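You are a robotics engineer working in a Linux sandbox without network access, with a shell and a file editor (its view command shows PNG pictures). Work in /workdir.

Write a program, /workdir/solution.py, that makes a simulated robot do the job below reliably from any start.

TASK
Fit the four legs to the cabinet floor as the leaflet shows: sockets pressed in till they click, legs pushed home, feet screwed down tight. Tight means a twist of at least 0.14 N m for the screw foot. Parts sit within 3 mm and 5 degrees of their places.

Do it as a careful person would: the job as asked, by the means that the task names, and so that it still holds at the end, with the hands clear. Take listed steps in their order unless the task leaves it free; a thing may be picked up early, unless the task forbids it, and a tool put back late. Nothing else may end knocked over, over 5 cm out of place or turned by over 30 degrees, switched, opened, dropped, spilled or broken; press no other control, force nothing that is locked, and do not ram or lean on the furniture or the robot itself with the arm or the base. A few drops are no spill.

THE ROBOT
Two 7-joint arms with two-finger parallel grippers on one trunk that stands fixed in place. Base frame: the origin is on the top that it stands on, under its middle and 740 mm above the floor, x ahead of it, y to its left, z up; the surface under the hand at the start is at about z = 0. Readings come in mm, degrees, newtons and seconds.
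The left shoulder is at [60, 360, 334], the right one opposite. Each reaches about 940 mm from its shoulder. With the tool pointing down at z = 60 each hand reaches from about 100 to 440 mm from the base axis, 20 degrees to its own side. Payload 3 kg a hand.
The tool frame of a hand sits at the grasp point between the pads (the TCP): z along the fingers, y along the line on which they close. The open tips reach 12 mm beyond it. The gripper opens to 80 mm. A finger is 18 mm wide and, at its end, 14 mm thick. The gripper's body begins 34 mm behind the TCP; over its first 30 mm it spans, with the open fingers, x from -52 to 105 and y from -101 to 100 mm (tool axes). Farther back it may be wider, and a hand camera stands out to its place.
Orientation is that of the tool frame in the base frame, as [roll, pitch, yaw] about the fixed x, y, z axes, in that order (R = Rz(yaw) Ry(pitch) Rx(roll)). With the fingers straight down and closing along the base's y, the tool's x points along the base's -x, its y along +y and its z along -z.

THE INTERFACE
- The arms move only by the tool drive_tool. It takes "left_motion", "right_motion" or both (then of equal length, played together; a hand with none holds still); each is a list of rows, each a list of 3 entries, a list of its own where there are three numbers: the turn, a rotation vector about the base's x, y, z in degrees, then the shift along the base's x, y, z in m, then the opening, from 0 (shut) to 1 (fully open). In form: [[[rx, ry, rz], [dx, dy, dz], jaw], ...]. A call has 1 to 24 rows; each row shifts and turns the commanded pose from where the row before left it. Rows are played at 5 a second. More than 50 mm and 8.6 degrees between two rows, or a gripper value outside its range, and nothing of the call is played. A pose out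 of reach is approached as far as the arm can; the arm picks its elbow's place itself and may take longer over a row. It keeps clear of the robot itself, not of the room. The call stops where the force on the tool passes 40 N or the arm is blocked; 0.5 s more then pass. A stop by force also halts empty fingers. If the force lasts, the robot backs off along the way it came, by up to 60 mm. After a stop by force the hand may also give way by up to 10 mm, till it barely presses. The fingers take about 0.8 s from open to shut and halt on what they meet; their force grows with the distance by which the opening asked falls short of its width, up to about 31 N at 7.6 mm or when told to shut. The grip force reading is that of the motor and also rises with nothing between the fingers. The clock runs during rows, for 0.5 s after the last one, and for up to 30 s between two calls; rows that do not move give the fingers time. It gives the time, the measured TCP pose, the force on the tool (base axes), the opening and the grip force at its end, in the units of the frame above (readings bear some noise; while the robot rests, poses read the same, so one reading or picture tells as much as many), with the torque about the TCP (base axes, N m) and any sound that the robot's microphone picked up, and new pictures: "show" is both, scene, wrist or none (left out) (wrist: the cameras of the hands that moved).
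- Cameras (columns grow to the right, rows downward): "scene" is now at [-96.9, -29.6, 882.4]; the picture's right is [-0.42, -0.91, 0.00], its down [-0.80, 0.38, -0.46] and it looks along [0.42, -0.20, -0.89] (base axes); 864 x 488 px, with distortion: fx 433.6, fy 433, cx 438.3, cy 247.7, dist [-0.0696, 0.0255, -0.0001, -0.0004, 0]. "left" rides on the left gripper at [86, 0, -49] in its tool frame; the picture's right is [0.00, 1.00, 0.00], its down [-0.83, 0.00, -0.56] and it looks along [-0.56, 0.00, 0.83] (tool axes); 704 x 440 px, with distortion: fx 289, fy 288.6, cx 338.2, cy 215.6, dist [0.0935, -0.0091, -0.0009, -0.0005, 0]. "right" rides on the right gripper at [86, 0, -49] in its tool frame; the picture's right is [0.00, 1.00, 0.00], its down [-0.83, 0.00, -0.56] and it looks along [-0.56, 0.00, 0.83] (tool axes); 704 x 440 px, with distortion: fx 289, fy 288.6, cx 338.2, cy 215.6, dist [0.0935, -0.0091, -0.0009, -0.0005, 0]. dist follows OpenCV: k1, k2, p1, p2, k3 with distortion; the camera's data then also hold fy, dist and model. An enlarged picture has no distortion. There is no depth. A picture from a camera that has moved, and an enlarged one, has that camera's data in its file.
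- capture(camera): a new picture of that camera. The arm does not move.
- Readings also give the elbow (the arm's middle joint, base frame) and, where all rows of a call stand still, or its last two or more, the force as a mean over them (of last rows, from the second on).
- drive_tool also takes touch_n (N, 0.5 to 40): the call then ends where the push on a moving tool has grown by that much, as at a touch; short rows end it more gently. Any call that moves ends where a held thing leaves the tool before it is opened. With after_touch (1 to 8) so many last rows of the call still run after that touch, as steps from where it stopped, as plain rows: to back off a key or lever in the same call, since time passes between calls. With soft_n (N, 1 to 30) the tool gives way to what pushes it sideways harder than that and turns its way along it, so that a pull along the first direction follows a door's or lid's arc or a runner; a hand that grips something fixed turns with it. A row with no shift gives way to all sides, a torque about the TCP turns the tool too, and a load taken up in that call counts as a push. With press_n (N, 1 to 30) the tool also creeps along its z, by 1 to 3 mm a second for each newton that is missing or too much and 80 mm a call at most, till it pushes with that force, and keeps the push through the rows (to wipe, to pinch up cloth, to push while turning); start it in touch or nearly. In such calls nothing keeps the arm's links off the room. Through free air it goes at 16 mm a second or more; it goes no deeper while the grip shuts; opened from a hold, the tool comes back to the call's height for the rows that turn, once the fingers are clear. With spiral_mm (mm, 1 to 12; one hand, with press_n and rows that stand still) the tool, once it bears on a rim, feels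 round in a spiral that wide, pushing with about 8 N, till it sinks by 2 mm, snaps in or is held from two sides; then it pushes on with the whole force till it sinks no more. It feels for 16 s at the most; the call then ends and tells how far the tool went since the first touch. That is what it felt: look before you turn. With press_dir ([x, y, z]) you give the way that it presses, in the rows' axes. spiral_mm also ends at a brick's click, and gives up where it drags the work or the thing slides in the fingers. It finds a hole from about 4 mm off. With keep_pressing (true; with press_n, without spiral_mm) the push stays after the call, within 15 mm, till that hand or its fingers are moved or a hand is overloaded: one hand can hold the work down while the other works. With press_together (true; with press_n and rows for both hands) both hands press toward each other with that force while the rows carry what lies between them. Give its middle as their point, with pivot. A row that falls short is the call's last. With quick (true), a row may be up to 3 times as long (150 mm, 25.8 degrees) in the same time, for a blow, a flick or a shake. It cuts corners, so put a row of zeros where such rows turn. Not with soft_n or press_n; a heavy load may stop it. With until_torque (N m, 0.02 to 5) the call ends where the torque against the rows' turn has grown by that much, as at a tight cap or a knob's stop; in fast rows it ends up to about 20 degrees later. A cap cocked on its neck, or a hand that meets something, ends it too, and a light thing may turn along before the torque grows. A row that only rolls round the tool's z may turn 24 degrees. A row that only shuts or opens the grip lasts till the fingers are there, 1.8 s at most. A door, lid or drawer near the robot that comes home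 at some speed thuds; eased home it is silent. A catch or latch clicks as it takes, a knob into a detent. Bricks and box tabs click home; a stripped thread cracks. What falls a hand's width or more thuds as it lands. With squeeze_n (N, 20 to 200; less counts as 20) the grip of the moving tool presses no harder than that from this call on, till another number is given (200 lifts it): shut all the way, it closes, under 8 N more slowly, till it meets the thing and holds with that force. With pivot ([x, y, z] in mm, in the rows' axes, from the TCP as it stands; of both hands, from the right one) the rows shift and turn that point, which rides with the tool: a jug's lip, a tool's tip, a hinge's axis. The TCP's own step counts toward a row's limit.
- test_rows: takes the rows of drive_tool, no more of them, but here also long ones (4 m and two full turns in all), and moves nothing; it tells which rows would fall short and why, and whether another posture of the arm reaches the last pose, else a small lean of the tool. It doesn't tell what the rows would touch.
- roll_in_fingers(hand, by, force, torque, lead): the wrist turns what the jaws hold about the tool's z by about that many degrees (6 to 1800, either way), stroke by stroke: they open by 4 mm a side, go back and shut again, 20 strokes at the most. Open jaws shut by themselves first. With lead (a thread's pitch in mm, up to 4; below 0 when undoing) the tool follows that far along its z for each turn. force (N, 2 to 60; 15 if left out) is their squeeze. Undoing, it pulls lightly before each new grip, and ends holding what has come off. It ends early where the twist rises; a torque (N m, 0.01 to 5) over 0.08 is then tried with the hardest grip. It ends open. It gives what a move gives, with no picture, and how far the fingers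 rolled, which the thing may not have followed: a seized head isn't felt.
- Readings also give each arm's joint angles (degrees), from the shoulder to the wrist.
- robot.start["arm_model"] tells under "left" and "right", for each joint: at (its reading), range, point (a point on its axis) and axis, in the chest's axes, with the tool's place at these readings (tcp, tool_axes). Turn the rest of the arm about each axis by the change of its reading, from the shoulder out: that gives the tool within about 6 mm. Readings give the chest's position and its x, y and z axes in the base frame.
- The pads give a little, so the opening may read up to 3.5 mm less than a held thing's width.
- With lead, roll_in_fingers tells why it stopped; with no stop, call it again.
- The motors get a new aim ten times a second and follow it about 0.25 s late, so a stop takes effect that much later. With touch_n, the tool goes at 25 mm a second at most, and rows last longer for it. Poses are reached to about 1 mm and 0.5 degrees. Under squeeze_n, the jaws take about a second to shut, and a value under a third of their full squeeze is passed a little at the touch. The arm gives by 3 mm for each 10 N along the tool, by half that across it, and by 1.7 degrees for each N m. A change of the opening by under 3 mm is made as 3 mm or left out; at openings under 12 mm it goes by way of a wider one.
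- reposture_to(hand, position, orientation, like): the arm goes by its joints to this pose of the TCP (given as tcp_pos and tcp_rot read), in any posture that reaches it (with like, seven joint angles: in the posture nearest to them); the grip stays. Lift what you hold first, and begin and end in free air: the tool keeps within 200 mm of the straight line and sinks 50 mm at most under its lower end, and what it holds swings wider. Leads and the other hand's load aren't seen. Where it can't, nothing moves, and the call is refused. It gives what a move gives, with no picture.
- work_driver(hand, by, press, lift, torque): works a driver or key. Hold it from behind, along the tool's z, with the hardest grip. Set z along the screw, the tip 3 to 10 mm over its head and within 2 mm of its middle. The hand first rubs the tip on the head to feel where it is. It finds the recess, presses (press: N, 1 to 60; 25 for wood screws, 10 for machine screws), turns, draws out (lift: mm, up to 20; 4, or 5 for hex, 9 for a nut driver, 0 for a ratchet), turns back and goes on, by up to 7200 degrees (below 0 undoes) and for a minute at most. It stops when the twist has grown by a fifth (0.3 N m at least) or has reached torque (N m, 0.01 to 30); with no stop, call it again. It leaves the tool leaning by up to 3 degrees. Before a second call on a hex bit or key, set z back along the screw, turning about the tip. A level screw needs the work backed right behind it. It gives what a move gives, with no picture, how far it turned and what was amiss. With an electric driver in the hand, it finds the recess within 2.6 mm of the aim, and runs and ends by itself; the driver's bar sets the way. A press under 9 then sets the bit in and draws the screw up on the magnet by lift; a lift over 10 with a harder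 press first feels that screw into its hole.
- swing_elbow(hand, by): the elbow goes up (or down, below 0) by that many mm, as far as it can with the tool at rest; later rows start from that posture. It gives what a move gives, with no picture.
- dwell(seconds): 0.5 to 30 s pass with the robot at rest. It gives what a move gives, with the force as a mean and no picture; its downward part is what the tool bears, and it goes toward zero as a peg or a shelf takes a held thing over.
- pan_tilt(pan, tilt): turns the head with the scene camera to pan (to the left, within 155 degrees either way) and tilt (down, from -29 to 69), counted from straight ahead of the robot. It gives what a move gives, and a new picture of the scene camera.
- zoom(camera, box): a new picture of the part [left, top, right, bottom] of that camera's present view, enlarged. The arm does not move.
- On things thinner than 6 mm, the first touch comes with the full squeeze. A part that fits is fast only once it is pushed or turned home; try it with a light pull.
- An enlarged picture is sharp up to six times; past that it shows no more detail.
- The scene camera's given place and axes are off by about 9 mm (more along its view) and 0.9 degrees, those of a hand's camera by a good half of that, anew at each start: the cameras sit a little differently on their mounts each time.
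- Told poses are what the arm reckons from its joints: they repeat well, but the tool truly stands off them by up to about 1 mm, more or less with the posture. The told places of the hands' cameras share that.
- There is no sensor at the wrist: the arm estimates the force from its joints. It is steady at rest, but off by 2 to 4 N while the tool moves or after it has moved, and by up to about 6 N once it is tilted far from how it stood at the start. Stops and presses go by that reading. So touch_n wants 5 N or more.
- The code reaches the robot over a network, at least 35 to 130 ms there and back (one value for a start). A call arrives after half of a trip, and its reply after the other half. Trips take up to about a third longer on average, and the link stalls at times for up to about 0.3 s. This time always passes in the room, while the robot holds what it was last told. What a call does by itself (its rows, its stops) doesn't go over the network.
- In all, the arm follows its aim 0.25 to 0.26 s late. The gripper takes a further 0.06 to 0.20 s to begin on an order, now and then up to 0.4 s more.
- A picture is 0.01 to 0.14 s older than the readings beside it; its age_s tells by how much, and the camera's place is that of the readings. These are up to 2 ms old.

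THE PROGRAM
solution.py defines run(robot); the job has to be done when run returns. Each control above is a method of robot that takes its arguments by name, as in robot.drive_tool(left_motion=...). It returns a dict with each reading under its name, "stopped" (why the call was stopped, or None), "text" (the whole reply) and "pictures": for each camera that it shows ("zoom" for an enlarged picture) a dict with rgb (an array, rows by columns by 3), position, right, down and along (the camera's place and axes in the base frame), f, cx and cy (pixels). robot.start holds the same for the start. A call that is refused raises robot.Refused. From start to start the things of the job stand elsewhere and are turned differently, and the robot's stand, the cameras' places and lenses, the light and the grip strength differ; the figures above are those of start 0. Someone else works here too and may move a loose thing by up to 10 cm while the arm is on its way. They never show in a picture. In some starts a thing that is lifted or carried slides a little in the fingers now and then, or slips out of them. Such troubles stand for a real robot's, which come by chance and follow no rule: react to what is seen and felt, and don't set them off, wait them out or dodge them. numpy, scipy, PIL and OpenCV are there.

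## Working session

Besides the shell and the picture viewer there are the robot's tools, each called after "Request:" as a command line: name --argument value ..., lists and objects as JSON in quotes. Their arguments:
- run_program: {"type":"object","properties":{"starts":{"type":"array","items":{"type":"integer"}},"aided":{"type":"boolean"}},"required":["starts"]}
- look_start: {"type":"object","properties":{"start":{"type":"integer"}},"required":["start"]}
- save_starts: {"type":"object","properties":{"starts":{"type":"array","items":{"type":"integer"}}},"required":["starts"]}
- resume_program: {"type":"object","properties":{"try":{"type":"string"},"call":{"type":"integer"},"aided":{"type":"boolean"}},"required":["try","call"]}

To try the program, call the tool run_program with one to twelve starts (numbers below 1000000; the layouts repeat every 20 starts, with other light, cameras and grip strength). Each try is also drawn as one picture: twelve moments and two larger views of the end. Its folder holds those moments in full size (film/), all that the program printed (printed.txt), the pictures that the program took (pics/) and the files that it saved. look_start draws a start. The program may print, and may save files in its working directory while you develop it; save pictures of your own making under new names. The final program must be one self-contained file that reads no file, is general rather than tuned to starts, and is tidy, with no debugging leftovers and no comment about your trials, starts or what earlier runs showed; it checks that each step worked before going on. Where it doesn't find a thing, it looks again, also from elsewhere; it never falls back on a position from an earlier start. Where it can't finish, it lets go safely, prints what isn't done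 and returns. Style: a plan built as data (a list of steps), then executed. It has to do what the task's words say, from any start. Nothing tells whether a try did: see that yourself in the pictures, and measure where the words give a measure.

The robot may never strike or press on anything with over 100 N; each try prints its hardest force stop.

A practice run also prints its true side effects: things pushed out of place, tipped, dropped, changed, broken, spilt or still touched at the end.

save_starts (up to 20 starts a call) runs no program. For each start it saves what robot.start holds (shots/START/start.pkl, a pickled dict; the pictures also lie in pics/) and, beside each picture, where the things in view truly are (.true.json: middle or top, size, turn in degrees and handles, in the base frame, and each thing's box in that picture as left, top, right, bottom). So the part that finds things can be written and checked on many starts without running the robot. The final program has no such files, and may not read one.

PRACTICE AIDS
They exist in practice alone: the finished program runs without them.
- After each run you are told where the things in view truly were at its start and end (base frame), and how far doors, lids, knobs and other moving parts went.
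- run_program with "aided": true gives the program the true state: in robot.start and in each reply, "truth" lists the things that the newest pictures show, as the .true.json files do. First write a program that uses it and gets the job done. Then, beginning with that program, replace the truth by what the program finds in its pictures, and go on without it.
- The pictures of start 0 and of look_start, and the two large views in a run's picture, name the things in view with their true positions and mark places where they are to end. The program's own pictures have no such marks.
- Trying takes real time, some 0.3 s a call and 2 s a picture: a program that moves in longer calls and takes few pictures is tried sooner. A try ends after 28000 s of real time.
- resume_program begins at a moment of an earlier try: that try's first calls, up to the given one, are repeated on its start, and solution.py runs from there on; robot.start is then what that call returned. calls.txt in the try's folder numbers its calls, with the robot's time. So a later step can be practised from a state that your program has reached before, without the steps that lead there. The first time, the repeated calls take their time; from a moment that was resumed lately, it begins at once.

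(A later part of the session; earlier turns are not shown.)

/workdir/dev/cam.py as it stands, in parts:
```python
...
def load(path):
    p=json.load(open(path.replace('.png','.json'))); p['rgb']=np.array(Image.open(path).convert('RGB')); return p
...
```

View /workdir/start0/pics/000_scene.png

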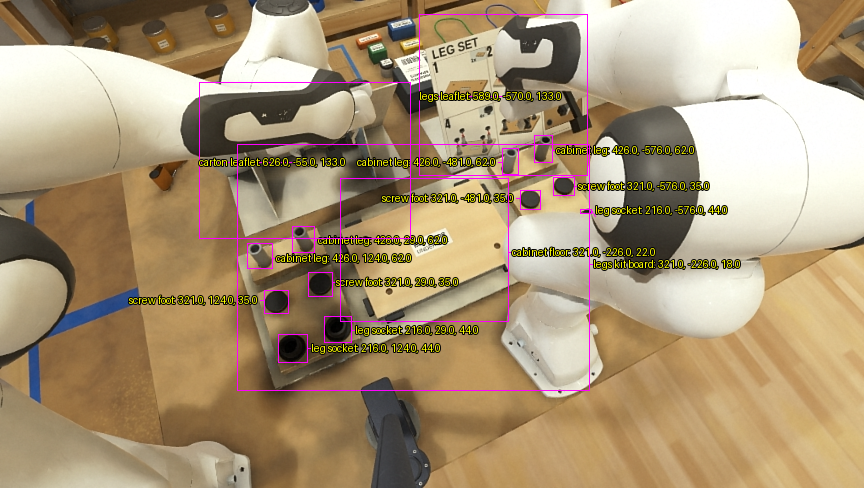

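```bash
cd /workdir; for r in runs/002* runs/003* runs/004* runs/005*; do echo $r $(ls $r/pics | grep png | tr '\n' ' '); done; python3 -c "
import pickle
for i in range(20):
    d=pickle.load(open(f'shots/{i}/start.pkl','rb'))
    print(i,d['left_tcp_pos'],d['left_tcp_rot'],d['left_joint angles'],d['right_tcp_pos'],d['right_tcp_rot'][2],d['right_joint angles'],d['head pan, tilt'],d['chest position'])
print(d.keys()); print(d['pictures']['left'].keys())
"; cat dev/mont.py
```

```text
runs/002_start1 000_left.png 000_right.png 000_scene.png
runs/003_start0 000_left.png 000_right.png 000_scene.png 004_right.png 004_scene.png 005_right.png 006_left.png 007_zoom.png 008_left.png 010_zoom.png 011_left.png 014_scene.png 015_zoom.png 016_zoom.png 017_right.png 018_zoom.png
runs/004_start0 000_left.png 000_right.png 000_scene.png 006_scene.png 007_zoom.png 008_left.png 010_left.png 013_left.png 014_left.png 015_zoom.png 020_right.png 021_zoom.png 024_left.png 025_left.png 026_left.png 028_scene.png 030_scene.png 032_scene.png 034_scene.png 036_left.png 037_scene.png
runs/005_start0 000_left.png 000_right.png 000_scene.png 015_scene.png 023_scene.png 026_left.png 027_scene.png 028_left.png 030_left.png 036_right.png 037_zoom.png 041_left.png 042_left.png 044_scene.png 052_scene.png 055_left.png 056_left.png 057_zoom.png 058_scene.png 059_left.png 061_left.png 067_right.png 068_zoom.png 072_left.png 073_left.png 075_scene.png 077_scene.png
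0 [478.9, -80.7, 255.3] [-180.0, 0.0, -179.9] [43.2, 14.7, 3.5, 110.9, -1.1, 54.4, 47.2] [370.5, -490.5, 262.3] -179.9 [-27.4, -33.1, 4.8, 161.5, 3.4, 51.6, -25.5] [-25.1, 62.5] [0.0, 0.2, 334.1]
1 [484.7, -2.8, 259.6] [179.9, 0.1, 179.8] [36.0, 6.5, 4.7, 121.6, -0.9, 51.9, 40.9] [385.2, -574.0, 265.4] -179.9 [-35.1, -22.6, 1.7, 152.8, 0.9, 49.8, -34.2] [-19.6, 60.5] [0.1, 0.0, 333.9]
2 [555.1, -70.9, 313.1] [179.9, -0.2, -179.9] [36.6, 19.9, 5.1, 94.4, -1.8, 65.9, 42.2] [369.7, -423.5, 337.8] -180.0 [-11.0, -43.4, -0.6, 156.6, -0.3, 66.8, -11.3] [-16.5, 62.8] [-0.1, -0.1, 333.9]
3 [556.3, -63.2, 274.4] [-180.0, 0.0, -179.9] [36.1, 20.9, 4.9, 98.8, -2.0, 60.3, 41.7] [380.1, -555.0, 267.3] 179.9 [-33.0, -25.6, 1.6, 155.1, 1.0, 50.5, -32.1] [-21.8, 63.0] [0.0, 0.1, 333.9]
4 [549.4, -108.3, 269.6] [-180.0, 0.0, -179.9] [8.8, 32.9, 43.5, 91.3, -24.2, 65.6, 57.8] [441.7, -505.7, 353.6] 180.0 [-21.1, -25.4, 0.1, 141.4, 0.1, 64.0, -21.0] [-17.3, 59.8] [-0.1, -0.1, 333.9]
5 [537.9, -35.9, 289.0] [180.0, 0.0, -179.9] [36.2, 14.7, 3.8, 105.7, -1.1, 59.6, 40.4] [417.2, -552.1, 293.3] 180.0 [-29.0, -22.1, 0.7, 147.9, 0.3, 54.2, -28.6] [-18.0, 62.7] [0.2, 0.1, 334.0]
6 [556.1, -65.9, 296.9] [180.0, 0.1, 180.0] [36.6, 20.1, 4.6, 96.7, -1.8, 63.3, 41.8] [461.1, -488.8, 301.6] -179.9 [-18.7, -19.9, 0.8, 144.5, 0.3, 55.4, -18.1] [-22.7, 60.3] [-0.1, 0.1, 334.0]
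7 [625.2, -14.9, 260.2] [180.0, 0.0, -179.9] [29.9, 26.4, 4.3, 92.6, -2.2, 61.1, 34.9] [446.2, -501.9, 326.6] -179.9 [-20.4, -23.3, 0.2, 143.7, 0.1, 59.6, -20.3] [-14.9, 63.4] [-0.0, -0.3, 334.0]
8 [588.8, -34.5, 302.0] [180.0, 0.0, -180.0] [32.4, 21.0, 5.0, 94.6, -2.0, 64.5, 37.9] [438.6, -498.2, 362.3] -179.9 [-19.9, -26.8, -0.2, 141.2, -0.1, 65.6, -20.0] [-22.4, 62.4] [-0.1, -0.1, 333.9]
9 [551.4, -97.9, 340.6] [180.0, 0.0, -179.9] [39.3, 21.9, 4.5, 87.4, -1.8, 70.7, 44.1] [388.1, -448.4, 349.8] -179.9 [-14.7, -38.9, -0.4, 152.1, -0.3, 66.7, -14.9] [-26.3, 62.7] [-0.1, 0.0, 333.9]
10 [621.6, -24.5, 267.5] [180.0, 0.0, -179.9] [30.8, 26.4, 4.4, 91.4, -2.2, 62.3, 35.7] [357.8, -469.7, 276.8] -179.9 [3.2, -42.1, -24.3, 162.6, -18.9, 58.3, -5.2] [-22.6, 60.6] [0.1, 0.1, 334.0]
11 [552.5, -88.7, 321.4] [-180.0, 0.0, -179.9] [38.3, 21.4, 4.8, 91.0, -1.9, 67.6, 43.5] [322.3, -469.3, 345.5] -180.0 [-18.3, -51.3, -3.8, 159.8, -3.1, 71.4, -19.7] [-27.8, 63.1] [-0.0, 0.1, 334.2]
12 [552.3, -53.1, 334.3] [180.0, 0.0, -180.0] [32.9, 16.6, 8.1, 96.3, -2.5, 67.3, 41.6] [436.3, -465.1, 363.0] 180.0 [-14.5, -29.2, -1.1, 143.1, -0.5, 66.0, -15.2] [-14.7, 63.4] [0.1, -0.0, 334.1]
13 [576.2, -102.9, 290.4] [-180.0, 0.0, 180.0] [41.4, 27.8, 0.6, 85.7, -0.3, 66.4, 42.1] [329.9, -471.5, 302.1] 180.0 [2.8, -51.1, -24.6, 163.2, -20.7, 66.6, -4.7] [-25.9, 62.0] [0.1, -0.1, 334.2]
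14 [560.6, -26.4, 341.6] [-180.0, -0.1, -180.0] [34.3, 14.4, 3.8, 98.2, -1.0, 67.5, 38.3] [410.5, -527.9, 256.4] -179.9 [-28.0, -21.8, 2.5, 153.6, 1.2, 48.2, -26.6] [-19.7, 62.9] [0.1, -0.0, 333.9]
15 [553.6, -82.0, 346.2] [-180.0, 0.0, -180.0] [38.1, 20.0, 4.4, 89.5, -1.6, 70.6, 42.8] [332.0, -488.8, 353.9] -180.0 [-20.9, -47.5, -3.9, 156.5, -3.0, 71.1, -22.5] [-29.8, 60.8] [-0.1, 0.0, 333.9]
16 [556.3, -61.5, 315.3] [-179.9, 0.0, -180.0] [36.5, 18.7, 4.4, 95.9, -1.5, 65.4, 41.3] [448.5, -499.5, 329.1] 180.0 [-20.1, -23.3, 0.3, 143.3, 0.1, 59.9, -19.9] [-21.7, 62.0] [-0.0, -0.0, 334.1]
17 [529.3, -87.9, 359.8] [-180.0, 0.0, -179.9] [34.1, 17.1, 11.1, 91.9, -3.4, 71.3, 45.9] [428.9, -461.9, 363.1] -179.9 [-14.3, -30.7, -1.1, 144.3, -0.6, 66.4, -15.0] [-32.4, 63.7] [0.0, 0.1, 333.9]
18 [608.2, -84.0, 283.3] [-180.0, 0.0, -180.0] [36.7, 30.6, 3.0, 82.4, -1.7, 67.0, 39.9] [411.1, -535.1, 362.4] -179.9 [-26.1, -28.8, -0.4, 142.9, -0.2, 65.9, -26.4] [-25.4, 62.5] [0.1, -0.1, 334.0]
19 [575.4, -85.8, 312.8] [180.0, 0.0, -179.9] [39.7, 24.6, 1.4, 87.3, -0.6, 68.1, 41.3] [393.1, -481.4, 349.8] -179.9 [-19.1, -35.8, -0.8, 149.9, -0.5, 65.8, -19.6] [-27.4, 63.0] [-0.0, -0.0, 333.9]
dict_keys(['stopped', 'text', 't', 'left_tcp_pos', 'left_tcp_rot', 'left_force', 'left_torque', 'left_width', 'left_finger_force', 'left_joint angles', 'left_elbow', 'right_tcp_pos', 'right_tcp_rot', 'right_force', 'right_torque', 'right_width', 'right_finger_force', 'right_joint angles', 'right_elbow', 'chest position', 'chest axes', 'head pan, tilt', 'pictures', 'arm_model'])
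dict_keys(['position', 'right', 'down', 'along', 'f', 'cx', 'cy', 'fy', 'dist', 'model', 'age_s', 'rgb'])
import sys
from PIL import Image, ImageDraw
def mont(paths,out,cols=2,w=704):
    ims=[Image.open(p).convert('RGB') for p in paths]
    ims=[i.resize((w,int(i.height*w/i.width))) for i in ims]
    h=max(i.height for i in ims); rows=(len(ims)+cols-1)//cols
    W=Image.new('RGB',(w*cols,h*rows))
    for k,i in enumerate(ims):
        ImageDraw.Draw(i).text((4,4),paths[k].split('/')[-1],fill=(255,0,0))
        W.paste(i,((k%cols)*w,(k//cols)*h))
    W.save(out)
if __name__=='__main__':
    mont(sys.argv[4:],sys.argv[1],int(sys.argv[2]),int(sys.argv[3]))
```

```bash
cd /workdir; python3 dev/mont.py pics/m.png 2 800 runs/003_start0/pics/014_scene.png runs/004_start0/pics/006_scene.png runs/004_start0/pics/010_left.png runs/004_start0/pics/014_left.png runs/005_start0/pics/028_left.png runs/005_start0/pics/059_left.png
```

```text
(no output)
```

View /workdir/pics/m.png

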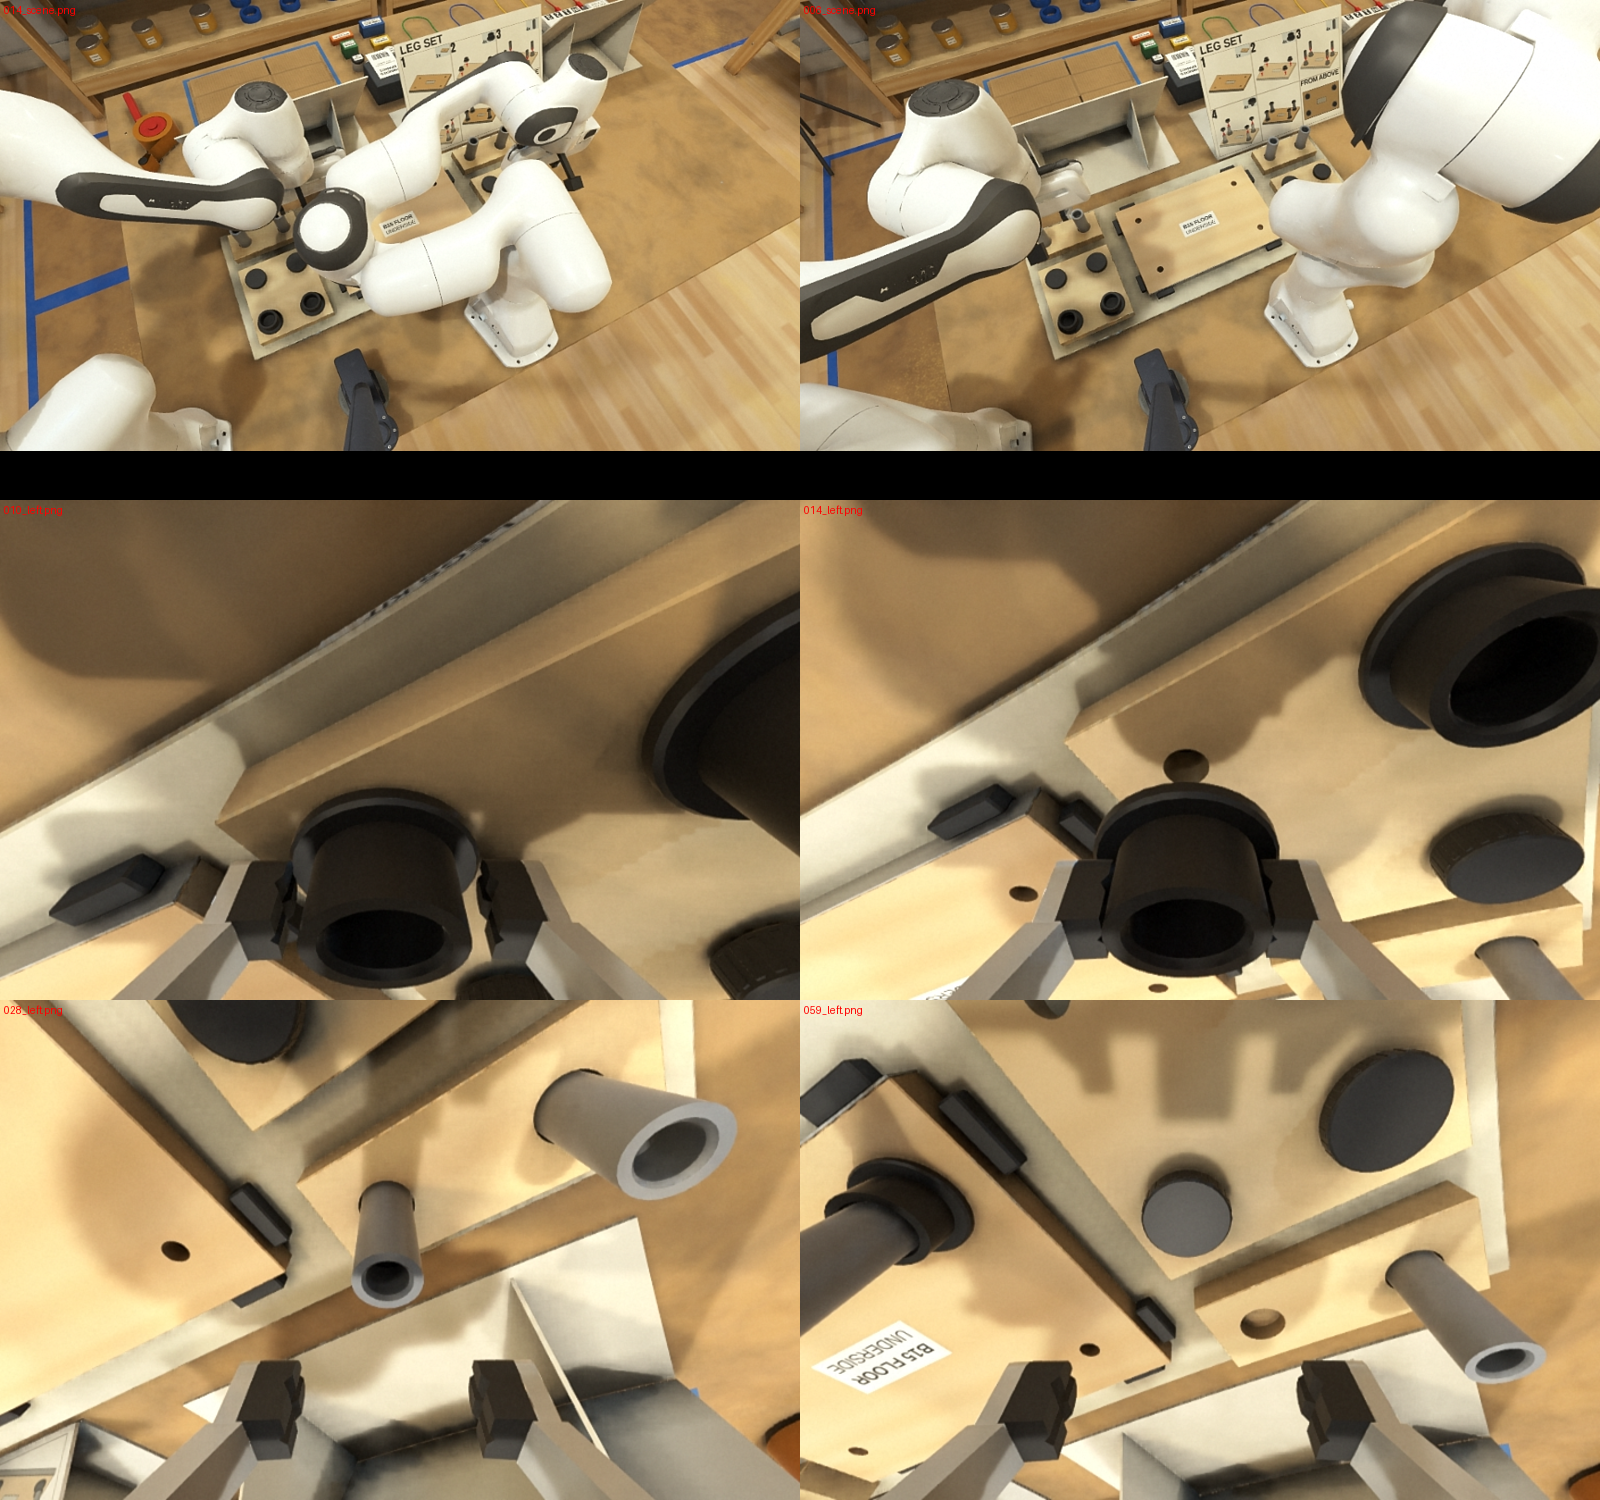

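```bash
cd /workdir; for f in e4 e5 e6; do echo "## $f"; cat dev/$f.py; done; for r in 007 008; do echo "## $r"; cut -c1-200 runs/${r}_start0/printed.txt | head -70; done
```

```text
## e4
def run(robot):
    s = R(robot); h = 'left'; s.jaw[h] = 0
    H = np.array([251, -97, 0.])
    Z = [[0, 0, 0], [0, 0, 0], 0]
    for k, f in enumerate([20, 20, 20, 10, 20, 30]):
        s.grip(h, 0.72)
        z = s.pos(h)[2]
        s.call('drive_tool', left_motion=[[[0, 0, 24], [0, 0, 0], 0.72]] * 10)
        s.say(h, 'back')
        s.go(h, H + [0, 0, max(z, 120)], down(10))
        s.grip(h, 0)
        s.still(h, n=2, press_n=f)
        T = []
        for i in range(12):
            r = s.call('drive_tool', left_motion=[[[0, 0, -20], [0, 0, 0], 0]], press_n=f)
            T.append(r['left_torque'][2])
            print(k, f, i, r['t'], r['left_tcp_pos'], r['left_tcp_rot'], r['left_force'], r['left_torque'], r['stopped'], r.get('heard'))
        print('mean', k, f, np.mean(T), np.std(T))
        s.truth()
## e5
def run(robot):
    s = R(robot)
    s.go('left', [430, -60, 330], down())
    s.go('right', [330, -530, 330], down())
    s.go('right', [380, -480, 330], down(90, -50))
    for yaw in (0, -90, -180):
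        s.go('left', [380, -150, 230], down(yaw))
        s.zoomat('right', [380, -150, 300], 230)
    r = robot.test_rows(left_motion=[[[0, 0, 0], [0, -0.05, 0], 1]] * 8)
    print(r)
## e6
def run(robot):
    s = R(robot); h = 'left'; s.jaw[h] = 0
    H = np.array([251, -97, 0.])
    s.grip(h, 0.72)
    s.go(h, H + [0, 0, 230])
    Rh = down(70, 84); a = Rh.as_matrix()[:, 2]
    G = H + [0, 0, 84]
    s.repo(h, G - 60 * a + [0, 0, 130], Rh, [50, 20, -3, 140, 118, 90, 5])
    s.cap('scene')
    s.go(h, G - 45 * a + [0, 0, 30], Rh, jaw=0.55, step=20)
    s.go(h, G - 45 * a, Rh, step=10, show='wrist')
    s.go(h, G - 2 * a, Rh, step=10, show='wrist')
    s.grip(h, 0, show='both')
    s.truth()
    s.jaw['right'] = 0.75
    s.go('right', [380, -400, 280], down(30))
    s.go('right', H + [60, -120, 260], down(70))
    F = H + [0, 0, 125]
    for b in (0, 10, 20, 30, 40):
        for th in (-40, -20, 0, 20, 40):
            Rs = down(70 + th, -b); z = Rs.as_matrix()[:, 2]
            print(b, th, s.test('right', (F - 100 * z, Rs), (F, Rs)))
## 007
left start | t 100.5 [251.3, -96.3, 138.5] [180.0, 0.2, 150.3] F [-1.1, 0.9, 3.8] T [-0.05, -0.11, 0.06] w 44.6 30.5 q [94.6, 11.3, -26.5, 138.5, 9.4, 31.5, 31.0] stop None
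      ['taken']
left go [251.3 -96.3 138.5] | t 104.3 [251.4, -96.1, 139.0] [-179.7, -0.2, -100.1] F [0.5, -0.9, 6.7] T [0.17, -0.15, 0.08] w 44.6 31.0 q [136.2, 26.6, -66.3, 136.4, 40.2, 39.1, 119.1] stop None
      truth cabinet leg [251.0, -96.0, 74.0] 17.0 0 [37.0, 112.0]
      truth leg socket [251.0, -96.0, 38.0] -90.0 0 [20.0, 57.0]
      truth screw foot [251.0, -96.0, 123.0] 20.0 0 [107.0, 139.0]
left still {'press_n': 10} | t 105.5 [251.6, -96.5, 139.1] [-179.7, -0.1, -100.1] F [0.1, 0.9, 9.2] T [0.16, -0.1, 0.07] w 44.6 31.1 q [136.0, 26.8, -66.2, 136.2, 40.2, 39.4, 119.2] stop None
left turn 10 | t 107.1 [251.3, -96.6, 138.6] [-179.8, -0.1, -160.0] F [1.0, 1.0, 8.8] T [0.26, 0.11, 0.07] w 44.6 30.9 q [124.0, 18.3, -54.6, 137.5, 27.0, 34.5, 68.1] stop None
      truth cabinet leg [250.0, -97.0, 74.0] 15.0 1 [37.0, 112.0]
      truth leg socket [251.0, -96.0, 38.0] -90.0 0 [20.0, 57.0]
      truth screw foot [250.0, -97.0, 123.0] -40.0 1 [106.0, 139.0]
left still {'press_n': 15} | t 108.3 [251.6, -96.6, 138.4] [-179.7, -0.3, -160.0] F [0.3, 0.8, 14.1] T [0.29, 0.14, 0.08] w 44.6 30.4 q [123.9, 18.2, -54.5, 137.5, 27.2, 34.5, 67.9] stop None
left turn 15 | t 109.8 [251.6, -96.8, 137.9] [-180.0, -0.1, 140.2] F [0.2, 0.6, 13.1] T [0.41, -0.07, 0.1] w 44.6 31.4 q [110.4, 14.0, -41.6, 137.9, 17.5, 32.8, 15.0] stop None
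      truth cabinet leg [251.0, -97.0, 74.0] 13.0 1 [37.0, 112.0]
      truth leg socket [251.0, -96.0, 38.0] -90.0 0 [20.0, 57.0]
      truth screw foot [250.0, -96.0, 122.0] -100.0 1 [106.0, 139.0]
left still {'press_n': 20} | t 111.1 [252.2, -97.8, 137.7] [-180.0, -0.1, 140.2] F [0.1, 1.5, 19.2] T [0.45, -0.05, 0.09] w 44.6 30.6 q [110.2, 14.2, -41.5, 137.7, 17.5, 32.9, 14.9] stop None
left turn 20 | t 112.6 [251.3, -98.1, 137.1] [179.9, 0.2, 80.0] F [-0.9, 2.4, 20.5] T [-0.04, 0.07, -0.03] w 44.6 30.6 q [97.6, 12.1, -29.2, 138.2, 11.3, 31.5, -40.7] stop None
      truth cabinet leg [251.0, -97.0, 74.0] 12.0 0 [36.0, 112.0]
      truth leg socket [251.0, -96.0, 38.0] -90.0 0 [20.0, 57.0]
      truth screw foot [251.0, -97.0, 122.0] -160.0 0 [106.0, 138.0]
left still {'press_n': 25} | t 113.8 [251.5, -98.5, 137.0] [-180.0, 0.3, 80.0] F [-1.2, 2.4, 24.8] T [0.01, 0.11, -0.05] w 44.6 31.0 q [97.4, 12.1, -29.1, 138.2, 11.6, 31.5, -41.0] stop None
left turn 25 | t 115.4 [251.3, -97.6, 136.7] [-179.9, -0.1, 20.1] F [-0.8, 0.9, 22.6] T [0.48, 0.18, 0.1] w 44.6 30.7 q [85.7, 11.1, -17.8, 138.2, 6.4, 31.4, -97.1] stop None
      truth cabinet leg [251.0, -97.0, 74.0] 11.0 0 [36.0, 112.0]
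      truth leg socket [251.0, -96.0, 38.0] -90.0 0 [20.0, 57.0]
      truth screw foot [251.0, -97.0, 121.0] 140.0 0 [105.0, 138.0]
left go [251.3 -97.6 146.7] | t 116.4 [250.6, -97.0, 136.9] [-180.0, -0.2, 20.1] F [-0.3, -0.8, 1.8] T [0.03, -0.14, 0.07] w 44.6 30.3 q [85.4, 10.9, -17.4, 138.5, 5.9, 31.2, -96.6] stop stopped in ro
      ["stopped in row 2 (left hand): the force on the tool changed by as much as was asked; the commanded pose now lies on the row's line, as far along as the tool got"]
      truth cabinet leg [251.0, -96.0, 74.0] 11.0 0 [37.0, 112.0]
      truth leg socket [251.0, -96.0, 38.0] -90.0 0 [20.0, 57.0]
      truth screw foot [251.0, -97.0, 122.0] 140.0 0 [106.0, 138.0]
## 008
left grip 0.72 | t 101.5 [251.1, -96.2, 136.5] [180.0, 0.2, 150.3] F [-0.5, -0.1, 1.5] T [0.06, -0.04, 0.06] w 57.6 0.0 q [94.6, 11.6, -26.3, 138.6, 9.6, 31.3, 30.8] stop None
left go [251.  -96.  136.5] | t 103.5 [251.0, -96.5, 136.5] [180.0, -0.2, -170.1] F [0.2, -1.2, 0.2] T [0.05, -0.05, 0.11] w 57.6 0.1 q [98.2, 12.1, -29.8, 138.3, 11.7, 31.7, 68.8] stop None
left grip 0 | t 104.9 [251.0, -96.5, 136.5] [180.0, -0.2, -170.1] F [0.2, -1.1, 0.3] T [0.04, -0.05, 0.1] w 45.0 31.3 q [98.1, 12.1, -29.8, 138.3, 11.8, 31.7, 68.8] stop None
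left still {'press_n': 20} | t 106.1 [251.4, -97.1, 136.2] [179.9, -0.2, -170.1] F [-1.9, 3.4, 20.1] T [0.25, -0.12, 0.09] w 45.0 31.3 q [98.0, 12.3, -29.7, 138.0, 11.8, 31.9, 68.7] stop None
left turn 0 0 | t 107.7 [251.9, -97.2, 135.8] [179.9, -0.2, 129.9] F [-1.7, 2.2, 18.6] T [0.26, -0.05, 0.0] w 45.0 30.9 q [87.0, 11.4, -19.1, 138.1, 7.1, 31.5, 12.1] stop None
left turn 0 1 | t 109.4 [251.4, -98.2, 135.3] [-179.9, 0.1, 69.8] F [-1.3, 2.3, 20.7] T [0.2, 0.18, -0.05] w 45.0 31.0 q [76.6, 10.9, -9.0, 138.2, 3.5, 31.0, -45.5] stop None
left turn 0 2 | t 111.1 [251.4, -97.5, 134.8] [-179.9, -0.1, 9.9] F [-0.8, 1.9, 21.3] T [0.47, 0.2, -0.03] w 45.0 30.8 q [66.8, 10.8, 0.6, 138.3, -0.5, 31.1, -102.4] stop None
left turn 0 3 | t 112.8 [252.2, -98.1, 134.6] [-179.9, -0.5, -50.0] F [-0.3, 0.8, 19.4] T [0.01, -0.15, 0.04] w 45.0 30.9 q [56.8, 11.0, 10.1, 138.5, -4.3, 30.3, -159.5] stop None
      truth cabinet leg [251.0, -97.0, 74.0] -94.0 0 [36.0, 112.0]
      truth leg socket [251.0, -96.0, 38.0] -90.0 0 [20.0, 57.0]
      truth screw foot [251.0, -97.0, 121.0] 30.0 0 [105.0, 138.0]
left grip 0.72 | t 114.7 [252.1, -98.0, 134.9] [-179.8, -0.5, -50.0] F [-0.9, 0.1, -0.2] T [-0.07, -0.13, 0.02] w 58.0 0.1 q [56.7, 10.9, 10.2, 138.5, -4.4, 30.4, -159.4] stop None
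left go [251.  -96.  134.9] | t 122.6 [251.1, -95.6, 134.9] [179.8, 0.2, -170.4] F [-0.2, -0.6, -0.9] T [0.03, 0.02, 0.02] w 58.0 0.0 q [87.1, 11.2, -19.1, 138.5, 6.6, 31.2, 72.3] stop None
left grip 0 | t 124.0 [251.1, -95.6, 134.9] [179.8, 0.2, -170.4] F [-0.3, -0.7, -0.7] T [0.04, 0.02, 0.01] w 44.6 30.8 q [87.1, 11.2, -19.1, 138.5, 6.6, 31.2, 72.3] stop None
left still {'press_n': 20} | t 125.2 [251.2, -97.6, 133.9] [179.7, 0.3, -170.3] F [-0.6, 3.2, 20.3] T [0.28, 0.04, 0.11] w 44.6 30.6 q [87.0, 11.6, -19.0, 138.1, 6.6, 31.3, 72.4] stop None
left turn 1 0 | t 126.9 [252.0, -97.7, 133.4] [179.8, 0.5, 129.9] F [-0.3, 2.2, 20.2] T [0.07, -0.22, 0.04] w 44.6 30.9 q [76.8, 11.1, -9.1, 138.6, 2.8, 30.1, 15.2] stop None
left turn 1 1 | t 128.6 [251.6, -98.0, 133.0] [179.9, 0.5, 69.8] F [-3.5, 1.8, 20.3] T [0.26, 0.08, -0.01] w 44.6 30.4 q [66.5, 11.0, 0.7, 138.5, 0.2, 30.1, -43.1] stop None
left turn 1 2 | t 130.2 [251.7, -97.8, 132.6] [-180.0, 0.3, 9.6] F [-0.8, 3.6, 21.1] T [0.3, 0.24, 0.06] w 44.6 30.5 q [56.6, 11.3, 10.3, 138.2, -3.4, 30.7, -100.8] stop None
left turn 1 3 | t 131.9 [252.1, -98.1, 132.2] [179.8, -0.1, -50.0] F [-0.6, 2.1, 19.3] T [0.22, -0.08, 0.08] w 44.6 30.4 q [46.6, 11.9, 19.9, 138.2, -7.7, 30.6, -157.3] stop None
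      truth cabinet leg [251.0, -97.0, 74.0] -97.0 0 [36.0, 112.0]
      truth leg socket [251.0, -97.0, 38.0] -90.0 0 [20.0, 57.0]
      truth screw foot [251.0, -98.0, 120.0] 151.0 0 [104.0, 136.0]
left grip 0.72 | t 133.8 [252.1, -97.9, 132.5] [179.8, -0.1, -50.0] F [0.5, 0.0, 0.2] T [0.1, 0.08, 0.02] w 57.6 0.0 q [46.5, 11.9, 20.0, 138.3, -7.6, 30.7, -157.3] stop None
left go [251.  -96.  132.5] | t 142.1 [251.1, -95.9, 133.1] [-180.0, 0.1, -170.0] F [-1.5, -0.2, -0.2] T [0.08, -0.08, -0.13] w 57.6 0.0 q [76.2, 10.9, -8.6, 138.7, 3.0, 30.6, 75.2] stop None
left grip 0 | t 143.5 [251.1, -96.0, 133.1] [179.9, 0.1, -170.0] F [-1.4, -0.1, -0.1] T [0.09, -0.08, -0.16] w 44.6 31.5 q [76.2, 10.9, -8.6, 138.7, 3.0, 30.6, 75.2] stop None
left still {'press_n': 20} | t 144.7 [251.6, -97.6, 132.1] [179.9, 0.1, -170.0] F [-2.6, 4.5, 19.2] T [0.25, 0.08, 0.0] w 44.6 30.4 q [76.1, 11.3, -8.5, 138.2, 2.9, 30.7, 75.2] stop None
left turn 2 0 | t 146.3 [251.8, -97.7, 131.7] [180.0, 0.4, 129.8] F [-0.5, 1.9, 17.6] T [0.19, -0.2, 0.02] w 44.6 30.5 q [66.5, 11.2, 0.8, 138.5, -0.5, 30.0, 17.5] stop None
left turn 2 1 | t 148.0 [251.7, -98.1, 131.3] [-180.0, 0.2, 69.8] F [-2.8, 1.6, 20.2] T [-0.03, 0.19, -0.1] w 44.6 31.0 q [56.7, 11.5, 10.1, 138.3, -3.7, 30.3, -40.3] stop None
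left turn 2 2 | t 149.7 [252.0, -97.7, 131.0] [-179.9, 0.2, 9.8] F [-1.5, 2.3, 20.9] T [0.41, 0.3, 0.02] w 44.6 30.1 q [46.8, 12.1, 19.7, 138.1, -7.6, 30.8, -97.6] stop None
left turn 2 3 | t 151.4 [252.1, -98.1, 130.7] [-180.0, -0.6, -50.2] F [-1.7, -0.9, 18.8] T [0.3, -0.01, 0.09] w 44.6 31.3 q [36.5, 13.1, 29.5, 138.4, -13.0, 30.3, -153.6] stop None
      truth cabinet leg [251.0, -97.0, 74.0] -102.0 0 [37.0, 112.0]
      truth leg socket [251.0, -97.0, 38.0] -90.0 0 [20.0, 57.0]
      truth screw foot [251.0, -97.0, 119.0] -89.0 0 [103.0, 135.0]
left grip 0.72 | t 153.3 [252.0, -98.0, 131.0] [179.9, -0.5, -50.2] F [-0.3, -0.1, 0.6] T [0.04, -0.09, 0.09] w 57.6 0.1 q [36.4, 13.0, 29.6, 138.4, -12.9, 30.3, -153.6] stop None
left go [251. -96. 131.] | t 161.6 [250.9, -95.7, 132.1] [-179.6, 0.1, -170.0] F [-0.5, -0.6, -0.4] T [0.21, -0.09, 0.04] w 57.6 0.1 q [70.0, 10.9, -2.6, 139.0, 0.8, 29.8, 76.7] stop None
left grip 0 | t 163.0 [250.9, -95.7, 132.0] [-179.7, 0.1, -170.0] F [-0.5, -0.6, -0.3] T [0.21, -0.08, 0.03] w 45.0 31.3 q [70.0, 10.9, -2.6, 138.9, 0.8, 29.9, 76.7] stop None
left still {'press_n': 20} | t 164.2 [251.4, -97.2, 131.1] [-179.8, 0.2, -170.0] F [-1.1, 3.0, 19.1] T [0.31, 0.19, 0.07] w 45.0 30.4 q [69.9, 11.2, -2.5, 138.6, 0.7, 29.9, 76.8] stop None
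left turn 3 0 | t 165.9 [251.7, -97.6, 130.7] [-180.0, 0.3, 130.2] F [-1.1, 1.4, 19.6] T [0.32, -0.11, 0.04] w 45.0 30.7 q [60.6, 11.4, 6.4, 138.5, -2.8, 29.9, 19.5] stop None
left turn 3 1 | t 167.6 [251.5, -97.8, 130.4] [-180.0, 0.4, 70.0] F [-0.8, 1.4, 19.7] T [0.28, 0.01, 0.05] w 45.0 30.3 q [50.8, 11.8, 15.9, 138.5, -5.9, 30.0, -38.5] stop None
left turn 3 2 | t 169.2 [251.9, -97.5, 130.1] [-179.9, 0.1, 10.0] F [-2.0, 1.4, 19.2] T [0.11, 0.02, 0.05] w 45.0 30.9 q [40.8, 12.8, 25.4, 138.0, -10.5, 30.9, -95.3] stop None
left turn 3 3 | t 170.9 [252.0, -98.0, 129.7] [-179.8, -0.4, -49.7] F [-0.7, 0.8, 19.5] T [0.15, -0.15, 0.1] w 45.0 30.6 q [30.4, 14.3, 35.4, 138.0, -16.7, 31.0, -150.4] stop None
      truth cabinet leg [251.0, -97.0, 74.0] -105.0 0 [36.0, 112.0]
      truth leg socket [251.0, -97.0, 38.0] -90.0 0 [20.0, 57.0]
      truth screw foot [251.0, -97.0, 117.0] 31.0 0 [101.0, 134.0]
left grip 0.72 | t 172.8 [251.8, -97.9, 130.0] [-179.8, -0.4, -49.7] F [-0.8, -0.4, -0.5] T [0.13, -0.06, 0.06] w 58.0 0.1 q [30.3, 14.3, 35.5, 138.0, -16.7, 31.1, -150.4] stop None
left go [251. -96. 130.] | t 180.8 [250.8, -95.6, 129.6] [-179.9, -0.1, -169.8] F [0.5, -0.7, -0.4] T [0.12, 0.06, 0.0] w 58.0 0.2 q [62.0, 11.3, 5.0, 138.8, -1.7, 29.9, 78.6] stop None
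left grip 0 | t 182.4 [250.8, -95.6, 129.6] [-179.9, -0.1, -169.8] F [0.5, -0.7, -0.2] T [0.13, 0.07, -0.01] w 44.6 30.6 q [62.0, 11.3, 5.0, 138.8, -1.7, 29.9, 78.6] stop None
left still {'press_n': 20} | t 183.6 [251.8, -97.4, 128.7] [180.0, -0.2, -169.9] F [-2.6, 4.1, 19.7] T [0.31, 0.19, 0.09] w 44.6 30.7 q [62.0, 11.7, 5.1, 138.3, -1.7, 30.1, 78.5] stop None
left turn 4 0 | t 185.2 [251.9, -97.6, 128.3] [179.9, 0.4, 130.2] F [-0.4, 2.7, 19.0] T [0.08, 0.02, -0.02] w 44.6 30.9 q [52.9, 12.0, 13.8, 138.5, -6.2, 29.6, 22.0] stop None
left turn 4 1 | t 186.9 [251.7, -98.1, 127.8] [-180.0, 0.0, 70.3] F [-2.0, 1.0, 19.5] T [0.17, 0.27, 0.07] w 44.6 30.9 q [43.0, 13.0, 23.3, 138.1, -10.1, 30.3, -35.2] stop None
left turn 4 2 | t 188.6 [251.9, -97.7, 127.4] [180.0, 0.0, 10.4] F [-1.3, 1.1, 19.9] T [0.25, 0.09, -0.03] w 44.6 30.9 q [32.5, 14.4, 33.3, 137.9, -15.3, 31.0, -91.5] stop None
left turn 4 3 | t 190.2 [252.1, -98.3, 127.4] [180.0, -0.4, -49.9] F [-0.7, -0.1, 17.7] T [0.08, -0.05, 0.06] w 44.6 30.6 q [21.1, 17.0, 44.0, 137.6, -22.9, 31.7, -146.3] stop None
      truth cabinet leg [252.0, -97.0, 74.0] -109.0 0 [37.0, 112.0]
      truth leg socket [251.0, -97.0, 38.0] -90.0 0 [20.0, 57.0]
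      truth screw foot [251.0, -97.0, 116.0] 151.0 0 [100.0, 132.0]
left grip 0.72 | t 192.2 [252.3, -98.2, 127.7] [180.0, -0.4, -49.9] F [-1.0, -0.2, -0.2] T [0.02, 0.0, 0.05] w 57.6 0.0 q [21.0, 16.9, 44.1, 137.6, -22.8, 31.7, -146.4] stop None
left go [251.  -96.  127.7] | t 200.3 [251.4, -96.4, 127.8] [180.0, 0.2, -169.8] F [-0.4, -0.7, 0.2] T [0.16, 0.03, -0.15] w 57.6 0.0 q [57.0, 11.8, 9.8, 138.6, -4.3, 29.8, 80.7] stop None
left grip 0 | t 201.8 [251.4, -96.4, 127.8] [180.0, 0.2, -169.8] F [-0.3, -0.6, 0.3] T [0.16, 0.05, -0.15] w 44.6 30.8 q [57.0, 11.8, 9.8, 138.6, -4.3, 29.8, 80.6] stop None
left still {'press_n': 20} | t 202.9 [251.8, -97.8, 126.9] [180.0, 0.3, -169.8] F [-2.8, 2.7, 19.9] T [0.43, 0.03, -0.13] w 44.6 30.7 q [57.1, 12.1, 9.8, 138.3, -4.6, 29.8, 80.8] stop None
left turn 5 0 | t 204.6 [252.1, -98.2, 126.5] [179.8, 0.2, 130.2] F [0.0, 2.9, 22.2] T [0.15, -0.11, 0.13] w 44.6 30.6 q [47.6, 12.7, 18.9, 138.2, -8.6, 29.9, 23.7] stop None
left turn 5 1 | t 206.3 [251.6, -98.3, 126.2] [179.8, 0.2, 70.2] F [-1.1, 1.3, 18.8] T [0.14, 0.25, 0.17] w 44.6 30.4 q [37.5, 13.8, 28.5, 138.2, -13.2, 30.0, -33.1] stop None
left turn 5 2 | t 208.0 [251.7, -98.0, 125.9] [-179.9, 0.1, 10.1] F [-1.6, 1.9, 19.6] T [0.24, 0.14, 0.03] w 44.6 30.6 q [26.5, 15.9, 38.9, 137.6, -19.1, 31.4, -89.1] stop None
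left turn 5 3 | t 209.6 [252.0, -98.4, 125.6] [180.0, -0.4, -49.9] F [-0.1, 1.3, 20.4] T [0.0, 0.04, 0.14] w 44.6 30.3 q [15.2, 19.4, 49.6, 137.2, -28.1, 32.7, -142.6] stop None
      truth cabinet leg [251.0, -97.0, 74.0] -114.0 0 [36.0, 112.0]
      truth leg socket [251.0, -97.0, 38.0] -90.0 0 [20.0, 57.0]
      truth screw foot [251.0, -98.0, 115.0] -89.0 0 [99.0, 131.0]
left grip 0.72 | t 211.6 [251.9, -98.5, 126.0] [180.0, -0.4, -49.9] F [-1.1, -0.2, 0.0] T [0.11, -0.06, 0.08] w 57.6 0.1 q [15.1, 19.4, 49.7, 137.2, -28.1, 32.8, -142.7] stop None
left go [251. -96. 126.] | t 219.7 [251.1, -95.9, 125.4] [-179.7, 0.0, -170.1] F [-0.1, -0.3, 0.1] T [0.11, -0.07, -0.08] w 57.6 0.0 q [53.5, 12.2, 13.1, 138.8, -5.4, 29.1, 81.0] stop None
left grip 0 | t 221.3 [251.0, -95.8, 125.7] [-179.7, -0.1, -170.1] F [-0.2, -0.2, -0.3] T [0.02, -0.01, -0.09] w 45.0 31.1 q [53.5, 12.1, 13.1, 138.8, -5.4, 29.2, 80.9] stop None
left still {'press_n': 20} | t 222.5 [251.8, -97.3, 124.5] [-179.9, 0.0, -170.1] F [-1.7, 3.8, 18.1] T [0.27, 0.1, -0.01] w 45.0 30.7 q [53.6, 12.5, 13.1, 138.4, -5.6, 29.5, 81.2] stop None
```

```bash
cd /workdir; cut -c1-220 runs/011_start0/printed.txt | head -30; cat runs/011_start0/calls.txt | tail -32 | cut -c1-150; python3 -c "
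import pickle
d=pickle.load(open('shots/0/start.pkl','rb'))
print(d['arm_model']); print(d['text'])"
```

```text
left grip 0.72 | t 270.3 [251.5, -98.3, 120.9] [180.0, 0.1, -50.0] F [-0.1, -0.1, 1.1] T [0.01, 0.03, -0.03] w 57.6 0.0 q [6.9, 25.2, 57.4, 136.0, -37.6, 35.9, -136.3] stop None
left go [251. -97. 230.] | t 271.8 [251.0, -94.8, 222.4] [179.9, 0.0, -50.0] F [-0.2, -0.4, -0.3] T [0.13, -0.08, 0.04] w 57.6 0.1 q [-23.9, 11.5, 91.3, 136.3, -16.2, 45.1, -151.0] stop None
left repo [271.4 -40.9 220.3] | t 276.6 [272.0, -40.7, 220.6] [178.7, -84.2, -108.6] F [-0.6, -4.5, -6.6] T [-0.51, 0.7, -0.32] w 57.6 0.0 q [28.6, 2.8, 10.7, 154.6, 105.7, 76.8, 21.8] stop None
left go [266.3 -54.9 118.7] | t 278.9 [266.0, -55.3, 118.2] [-179.4, -83.7, -110.6] F [-0.2, -2.6, -5.0] T [-0.3, 0.6, -0.17] w 43.6 0.0 q [33.9, 23.3, 6.7, 147.2, 108.5, 78.0, 8.2] stop None
left go [266.3 -54.9  88.7] | t 280.4 [266.1, -55.4, 89.0] [-178.8, -84.2, -111.2] F [0.1, -4.5, -4.6] T [-0.32, 0.61, -0.29] w 43.6 0.0 q [33.6, 29.4, 6.5, 144.5, 108.3, 79.2, 4.9] stop None
left go [251.7 -95.1  84.2] | t 282.4 [251.9, -94.5, 83.6] [-178.9, -84.2, -111.2] F [1.0, -2.3, -4.6] T [-0.19, 0.66, -0.23] w 43.6 0.0 q [36.2, 31.7, 9.8, 141.1, 113.4, 76.5, 4.8] stop None
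left grip 0 | t 283.3 [252.1, -94.5, 83.8] [-178.7, -83.9, -111.3] F [1.4, -3.3, -4.3] T [-0.23, 0.64, -0.27] w 26.6 30.8 q [36.3, 31.5, 9.8, 141.2, 113.4, 76.1, 4.9] stop None
      truth cabinet leg [251.0, -97.0, 75.0] -126.0 1 [37.0, 112.0]
      truth leg socket [251.0, -97.0, 39.0] -90.0 0 [20.0, 57.0]
      truth screw foot [250.0, -97.0, 112.0] -90.0 1 [95.0, 128.0]
right go [ 380 -400  280] | t 286.4 [380.0, -399.5, 280.4] [179.9, 0.2, -150.1] F [-2.3, -2.2, 1.8] T [0.32, -0.24, -0.01] w 60.1 0.0 q [-10.3, -38.3, 3.3, 162.2, 2.6, 56.0, -39.1] stop None
right go [ 311. -217.  260.] | t 288.5 [311.2, -217.3, 259.8] [-179.9, -0.2, -109.9] F [-2.7, 0.2, 3.2] T [0.04, -0.18, -0.13] w 60.1 0.2 q [17.8, -45.1, 13.3, 168.7, 11.1, 56.2, -49.0] stop None
0 -40 every row is in reach
0 -20 every row is in reach
0 0 every row is in reach
0 20 every row is in reach
0 40 every row is in reach
10 -40 every row is in reach
10 -20 every row is in reach
10 0 every row is in reach
10 20 every row is in reach
10 40 every row is in reach
20 -40 right hand would fall short: row 1, 2 (row 1: joint 2, 4 at its end (1 is at the shoulder); short by 46.0 mm and 14.0 degrees; another posture of the arm reaches the last pose)
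20 -20 right hand would fall short: row 1, 2 (row 1: joint 2, 4 at its end (1 is at the shoulder); short by 43.0 mm and 9.0 degrees; another posture of the arm reaches the last pose)
20 0 right hand would fall short: row 1, 2 (row 1: joint 2, 4 at its end (1 is at the shoulder); short by 28.0 mm and 5.0 degrees; another posture of the arm reaches the last pose)
20 20 every row is in reach
20 40 every row is in reach
30 -40 right hand would fall short: row 1, 2 (row 1: joint 2, 4 at its end (1 is at the shoulder); short by 88.0 mm and 30.0 degrees; another posture of the arm reaches the last pose)
30 -20 right hand would fall short: row 1, 2 (row 1: joint 2, 4 at its end (1 is at the shoulder); short by 76.0 mm and 20.0 degrees; another posture of the arm reaches the last pose)
30 0 right hand would fall short: row 1, 2 (row 1: joint 2, 4 at its end (1 is at the shoulder); short by 59.0 mm and 16.0 degrees; another posture of the arm reaches the last pose)
157 278.9 s drive_tool
158 280.4 s drive_tool
159 282.4 s drive_tool
160 283.3 s drive_tool
161 283.4 s capture
162 286.4 s drive_tool
163 288.5 s drive_tool
164 288.6 s test_rows
165 288.6 s test_rows
166 288.7 s test_rows
167 288.7 s test_rows
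168 288.8 s test_rows
169 288.8 s test_rows
170 288.8 s test_rows
171 288.9 s test_rows
172 288.9 s test_rows
173 289.0 s test_rows
174 289.0 s test_rows
175 289.1 s test_rows
176 289.1 s test_rows
177 289.1 s test_rows
178 289.2 s test_rows
179 289.2 s test_rows
180 289.3 s test_rows
181 289.3 s test_rows
182 289.4 s test_rows
183 289.4 s test_rows
184 289.5 s test_rows
185 289.5 s test_rows
186 289.6 s test_rows
187 289.6 s test_rows
188 289.6 s test_rows
{'left': {'at': [43.19, 14.71, 3.47, 110.9, -1.06, 54.41, 47.25], 'range': [[-164.0, 164.0], [-99.0, 99.0], [-164.0, 164.0], [6.0, 174.0], [-164.0, 164.0], [-33.0, 179.0], [-209.0, 119.0]], 'point': [[60.0, 360.0, 0.0], [60.0, 360.0, 0.0], [118.5, 305.1, 305.7], [173.2, 246.9, 284.8], [419.2, -16.3, 128.4], [419.2, -16.3, 128.4], [479.0, -80.9, 21.4]], 'axis': [[0.0, 0.0, -1.0], [0.6844, 0.7291, 0.0], [-0.1852, 0.1738, -0.9672], [0.7259, 0.6877, -0.0154], [-0.5528, 0.5965, 0.5819], [0.7333, 0.6799, -0.0004], [0.0002, 0.0003, 1.0]], 'slides': [False, False, False, False, False, False, False], 'tcp': [479.0, -80.9, -78.6], 'tool_axes': [[-1.0, -0.0015, 0.0002], [-0.0015, 1.0, -0.0003], [-0.0002, -0.0003, -1.0]]}, 'right': {'at': [-27.36, -33.07, 4.76, 161.48, 3.37, 51.62, -25.49], 'range': [[-164.0, 164.0], [-99.0, 99.0], [-164.0, 164.0], [6.0, 174.0], [-164.0, 164.0], [-33.0, 179.0], [-209.0, 119.0]], 'point': [[60.0, -360.0, 0.0], [60.0, -360.0, 0.0], [-93.2, -280.8, 264.8], [-28.8, -306.3, 309.7], [291.1, -453.1, 135.4], [291.1, -453.1, 135.4], [370.4, -490.8, 28.3]], 'axis': [[0.0, 0.0, 1.0], [0.4595, 0.8882, 0.0], [-0.4847, 0.2508, 0.838], [0.3961, 0.9171, -0.0453], [0.7073, -0.3362, -0.6219], [0.4299, 0.9029, 0.0007], [-0.0008, 0.0012, -1.0]], 'slides': [False, False, False, False, False, False, False], 'tcp': [370.4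, -490.7, -71.7], 'tool_axes': [[-1.0, -0.0006, 0.0008], [-0.0006, 1.0, 0.0012], [-0.0008, 0.0012, -1.0]]}}
t: 0.0
left_tcp_pos: [478.9, -80.7, 255.3]
left_tcp_rot: [-180.0, 0.0, -179.9]
left_force: [0.0, 0.0, 0.0]
left_torque: [0.0, 0.0, 0.0]
left_width: 79.9
left_finger_force: 0.1
left_joint angles: [43.2, 14.7, 3.5, 110.9, -1.1, 54.4, 47.2]
left_elbow: [173.1, 246.9, 619.0]
right_tcp_pos: [370.5, -490.5, 262.3]
right_tcp_rot: [179.9, 0.0, -179.9]
right_force: [0.0, 0.0, 0.0]
right_torque: [0.0, 0.0, 0.0]
right_width: 79.9
right_finger_force: 0.1
right_joint angles: [-27.4, -33.1, 4.8, 161.5, 3.4, 51.6, -25.5]
right_elbow: [-29.0, -305.9, 643.9]
chest position: [0.0, 0.2, 334.1]
chest axes: [[1.0, 0.0004, 0.0], [-0.0004, 1.0, 0.0], [0.0, 0.0, 1.0]]
head pan, tilt: [-25.1, 62.5]
```

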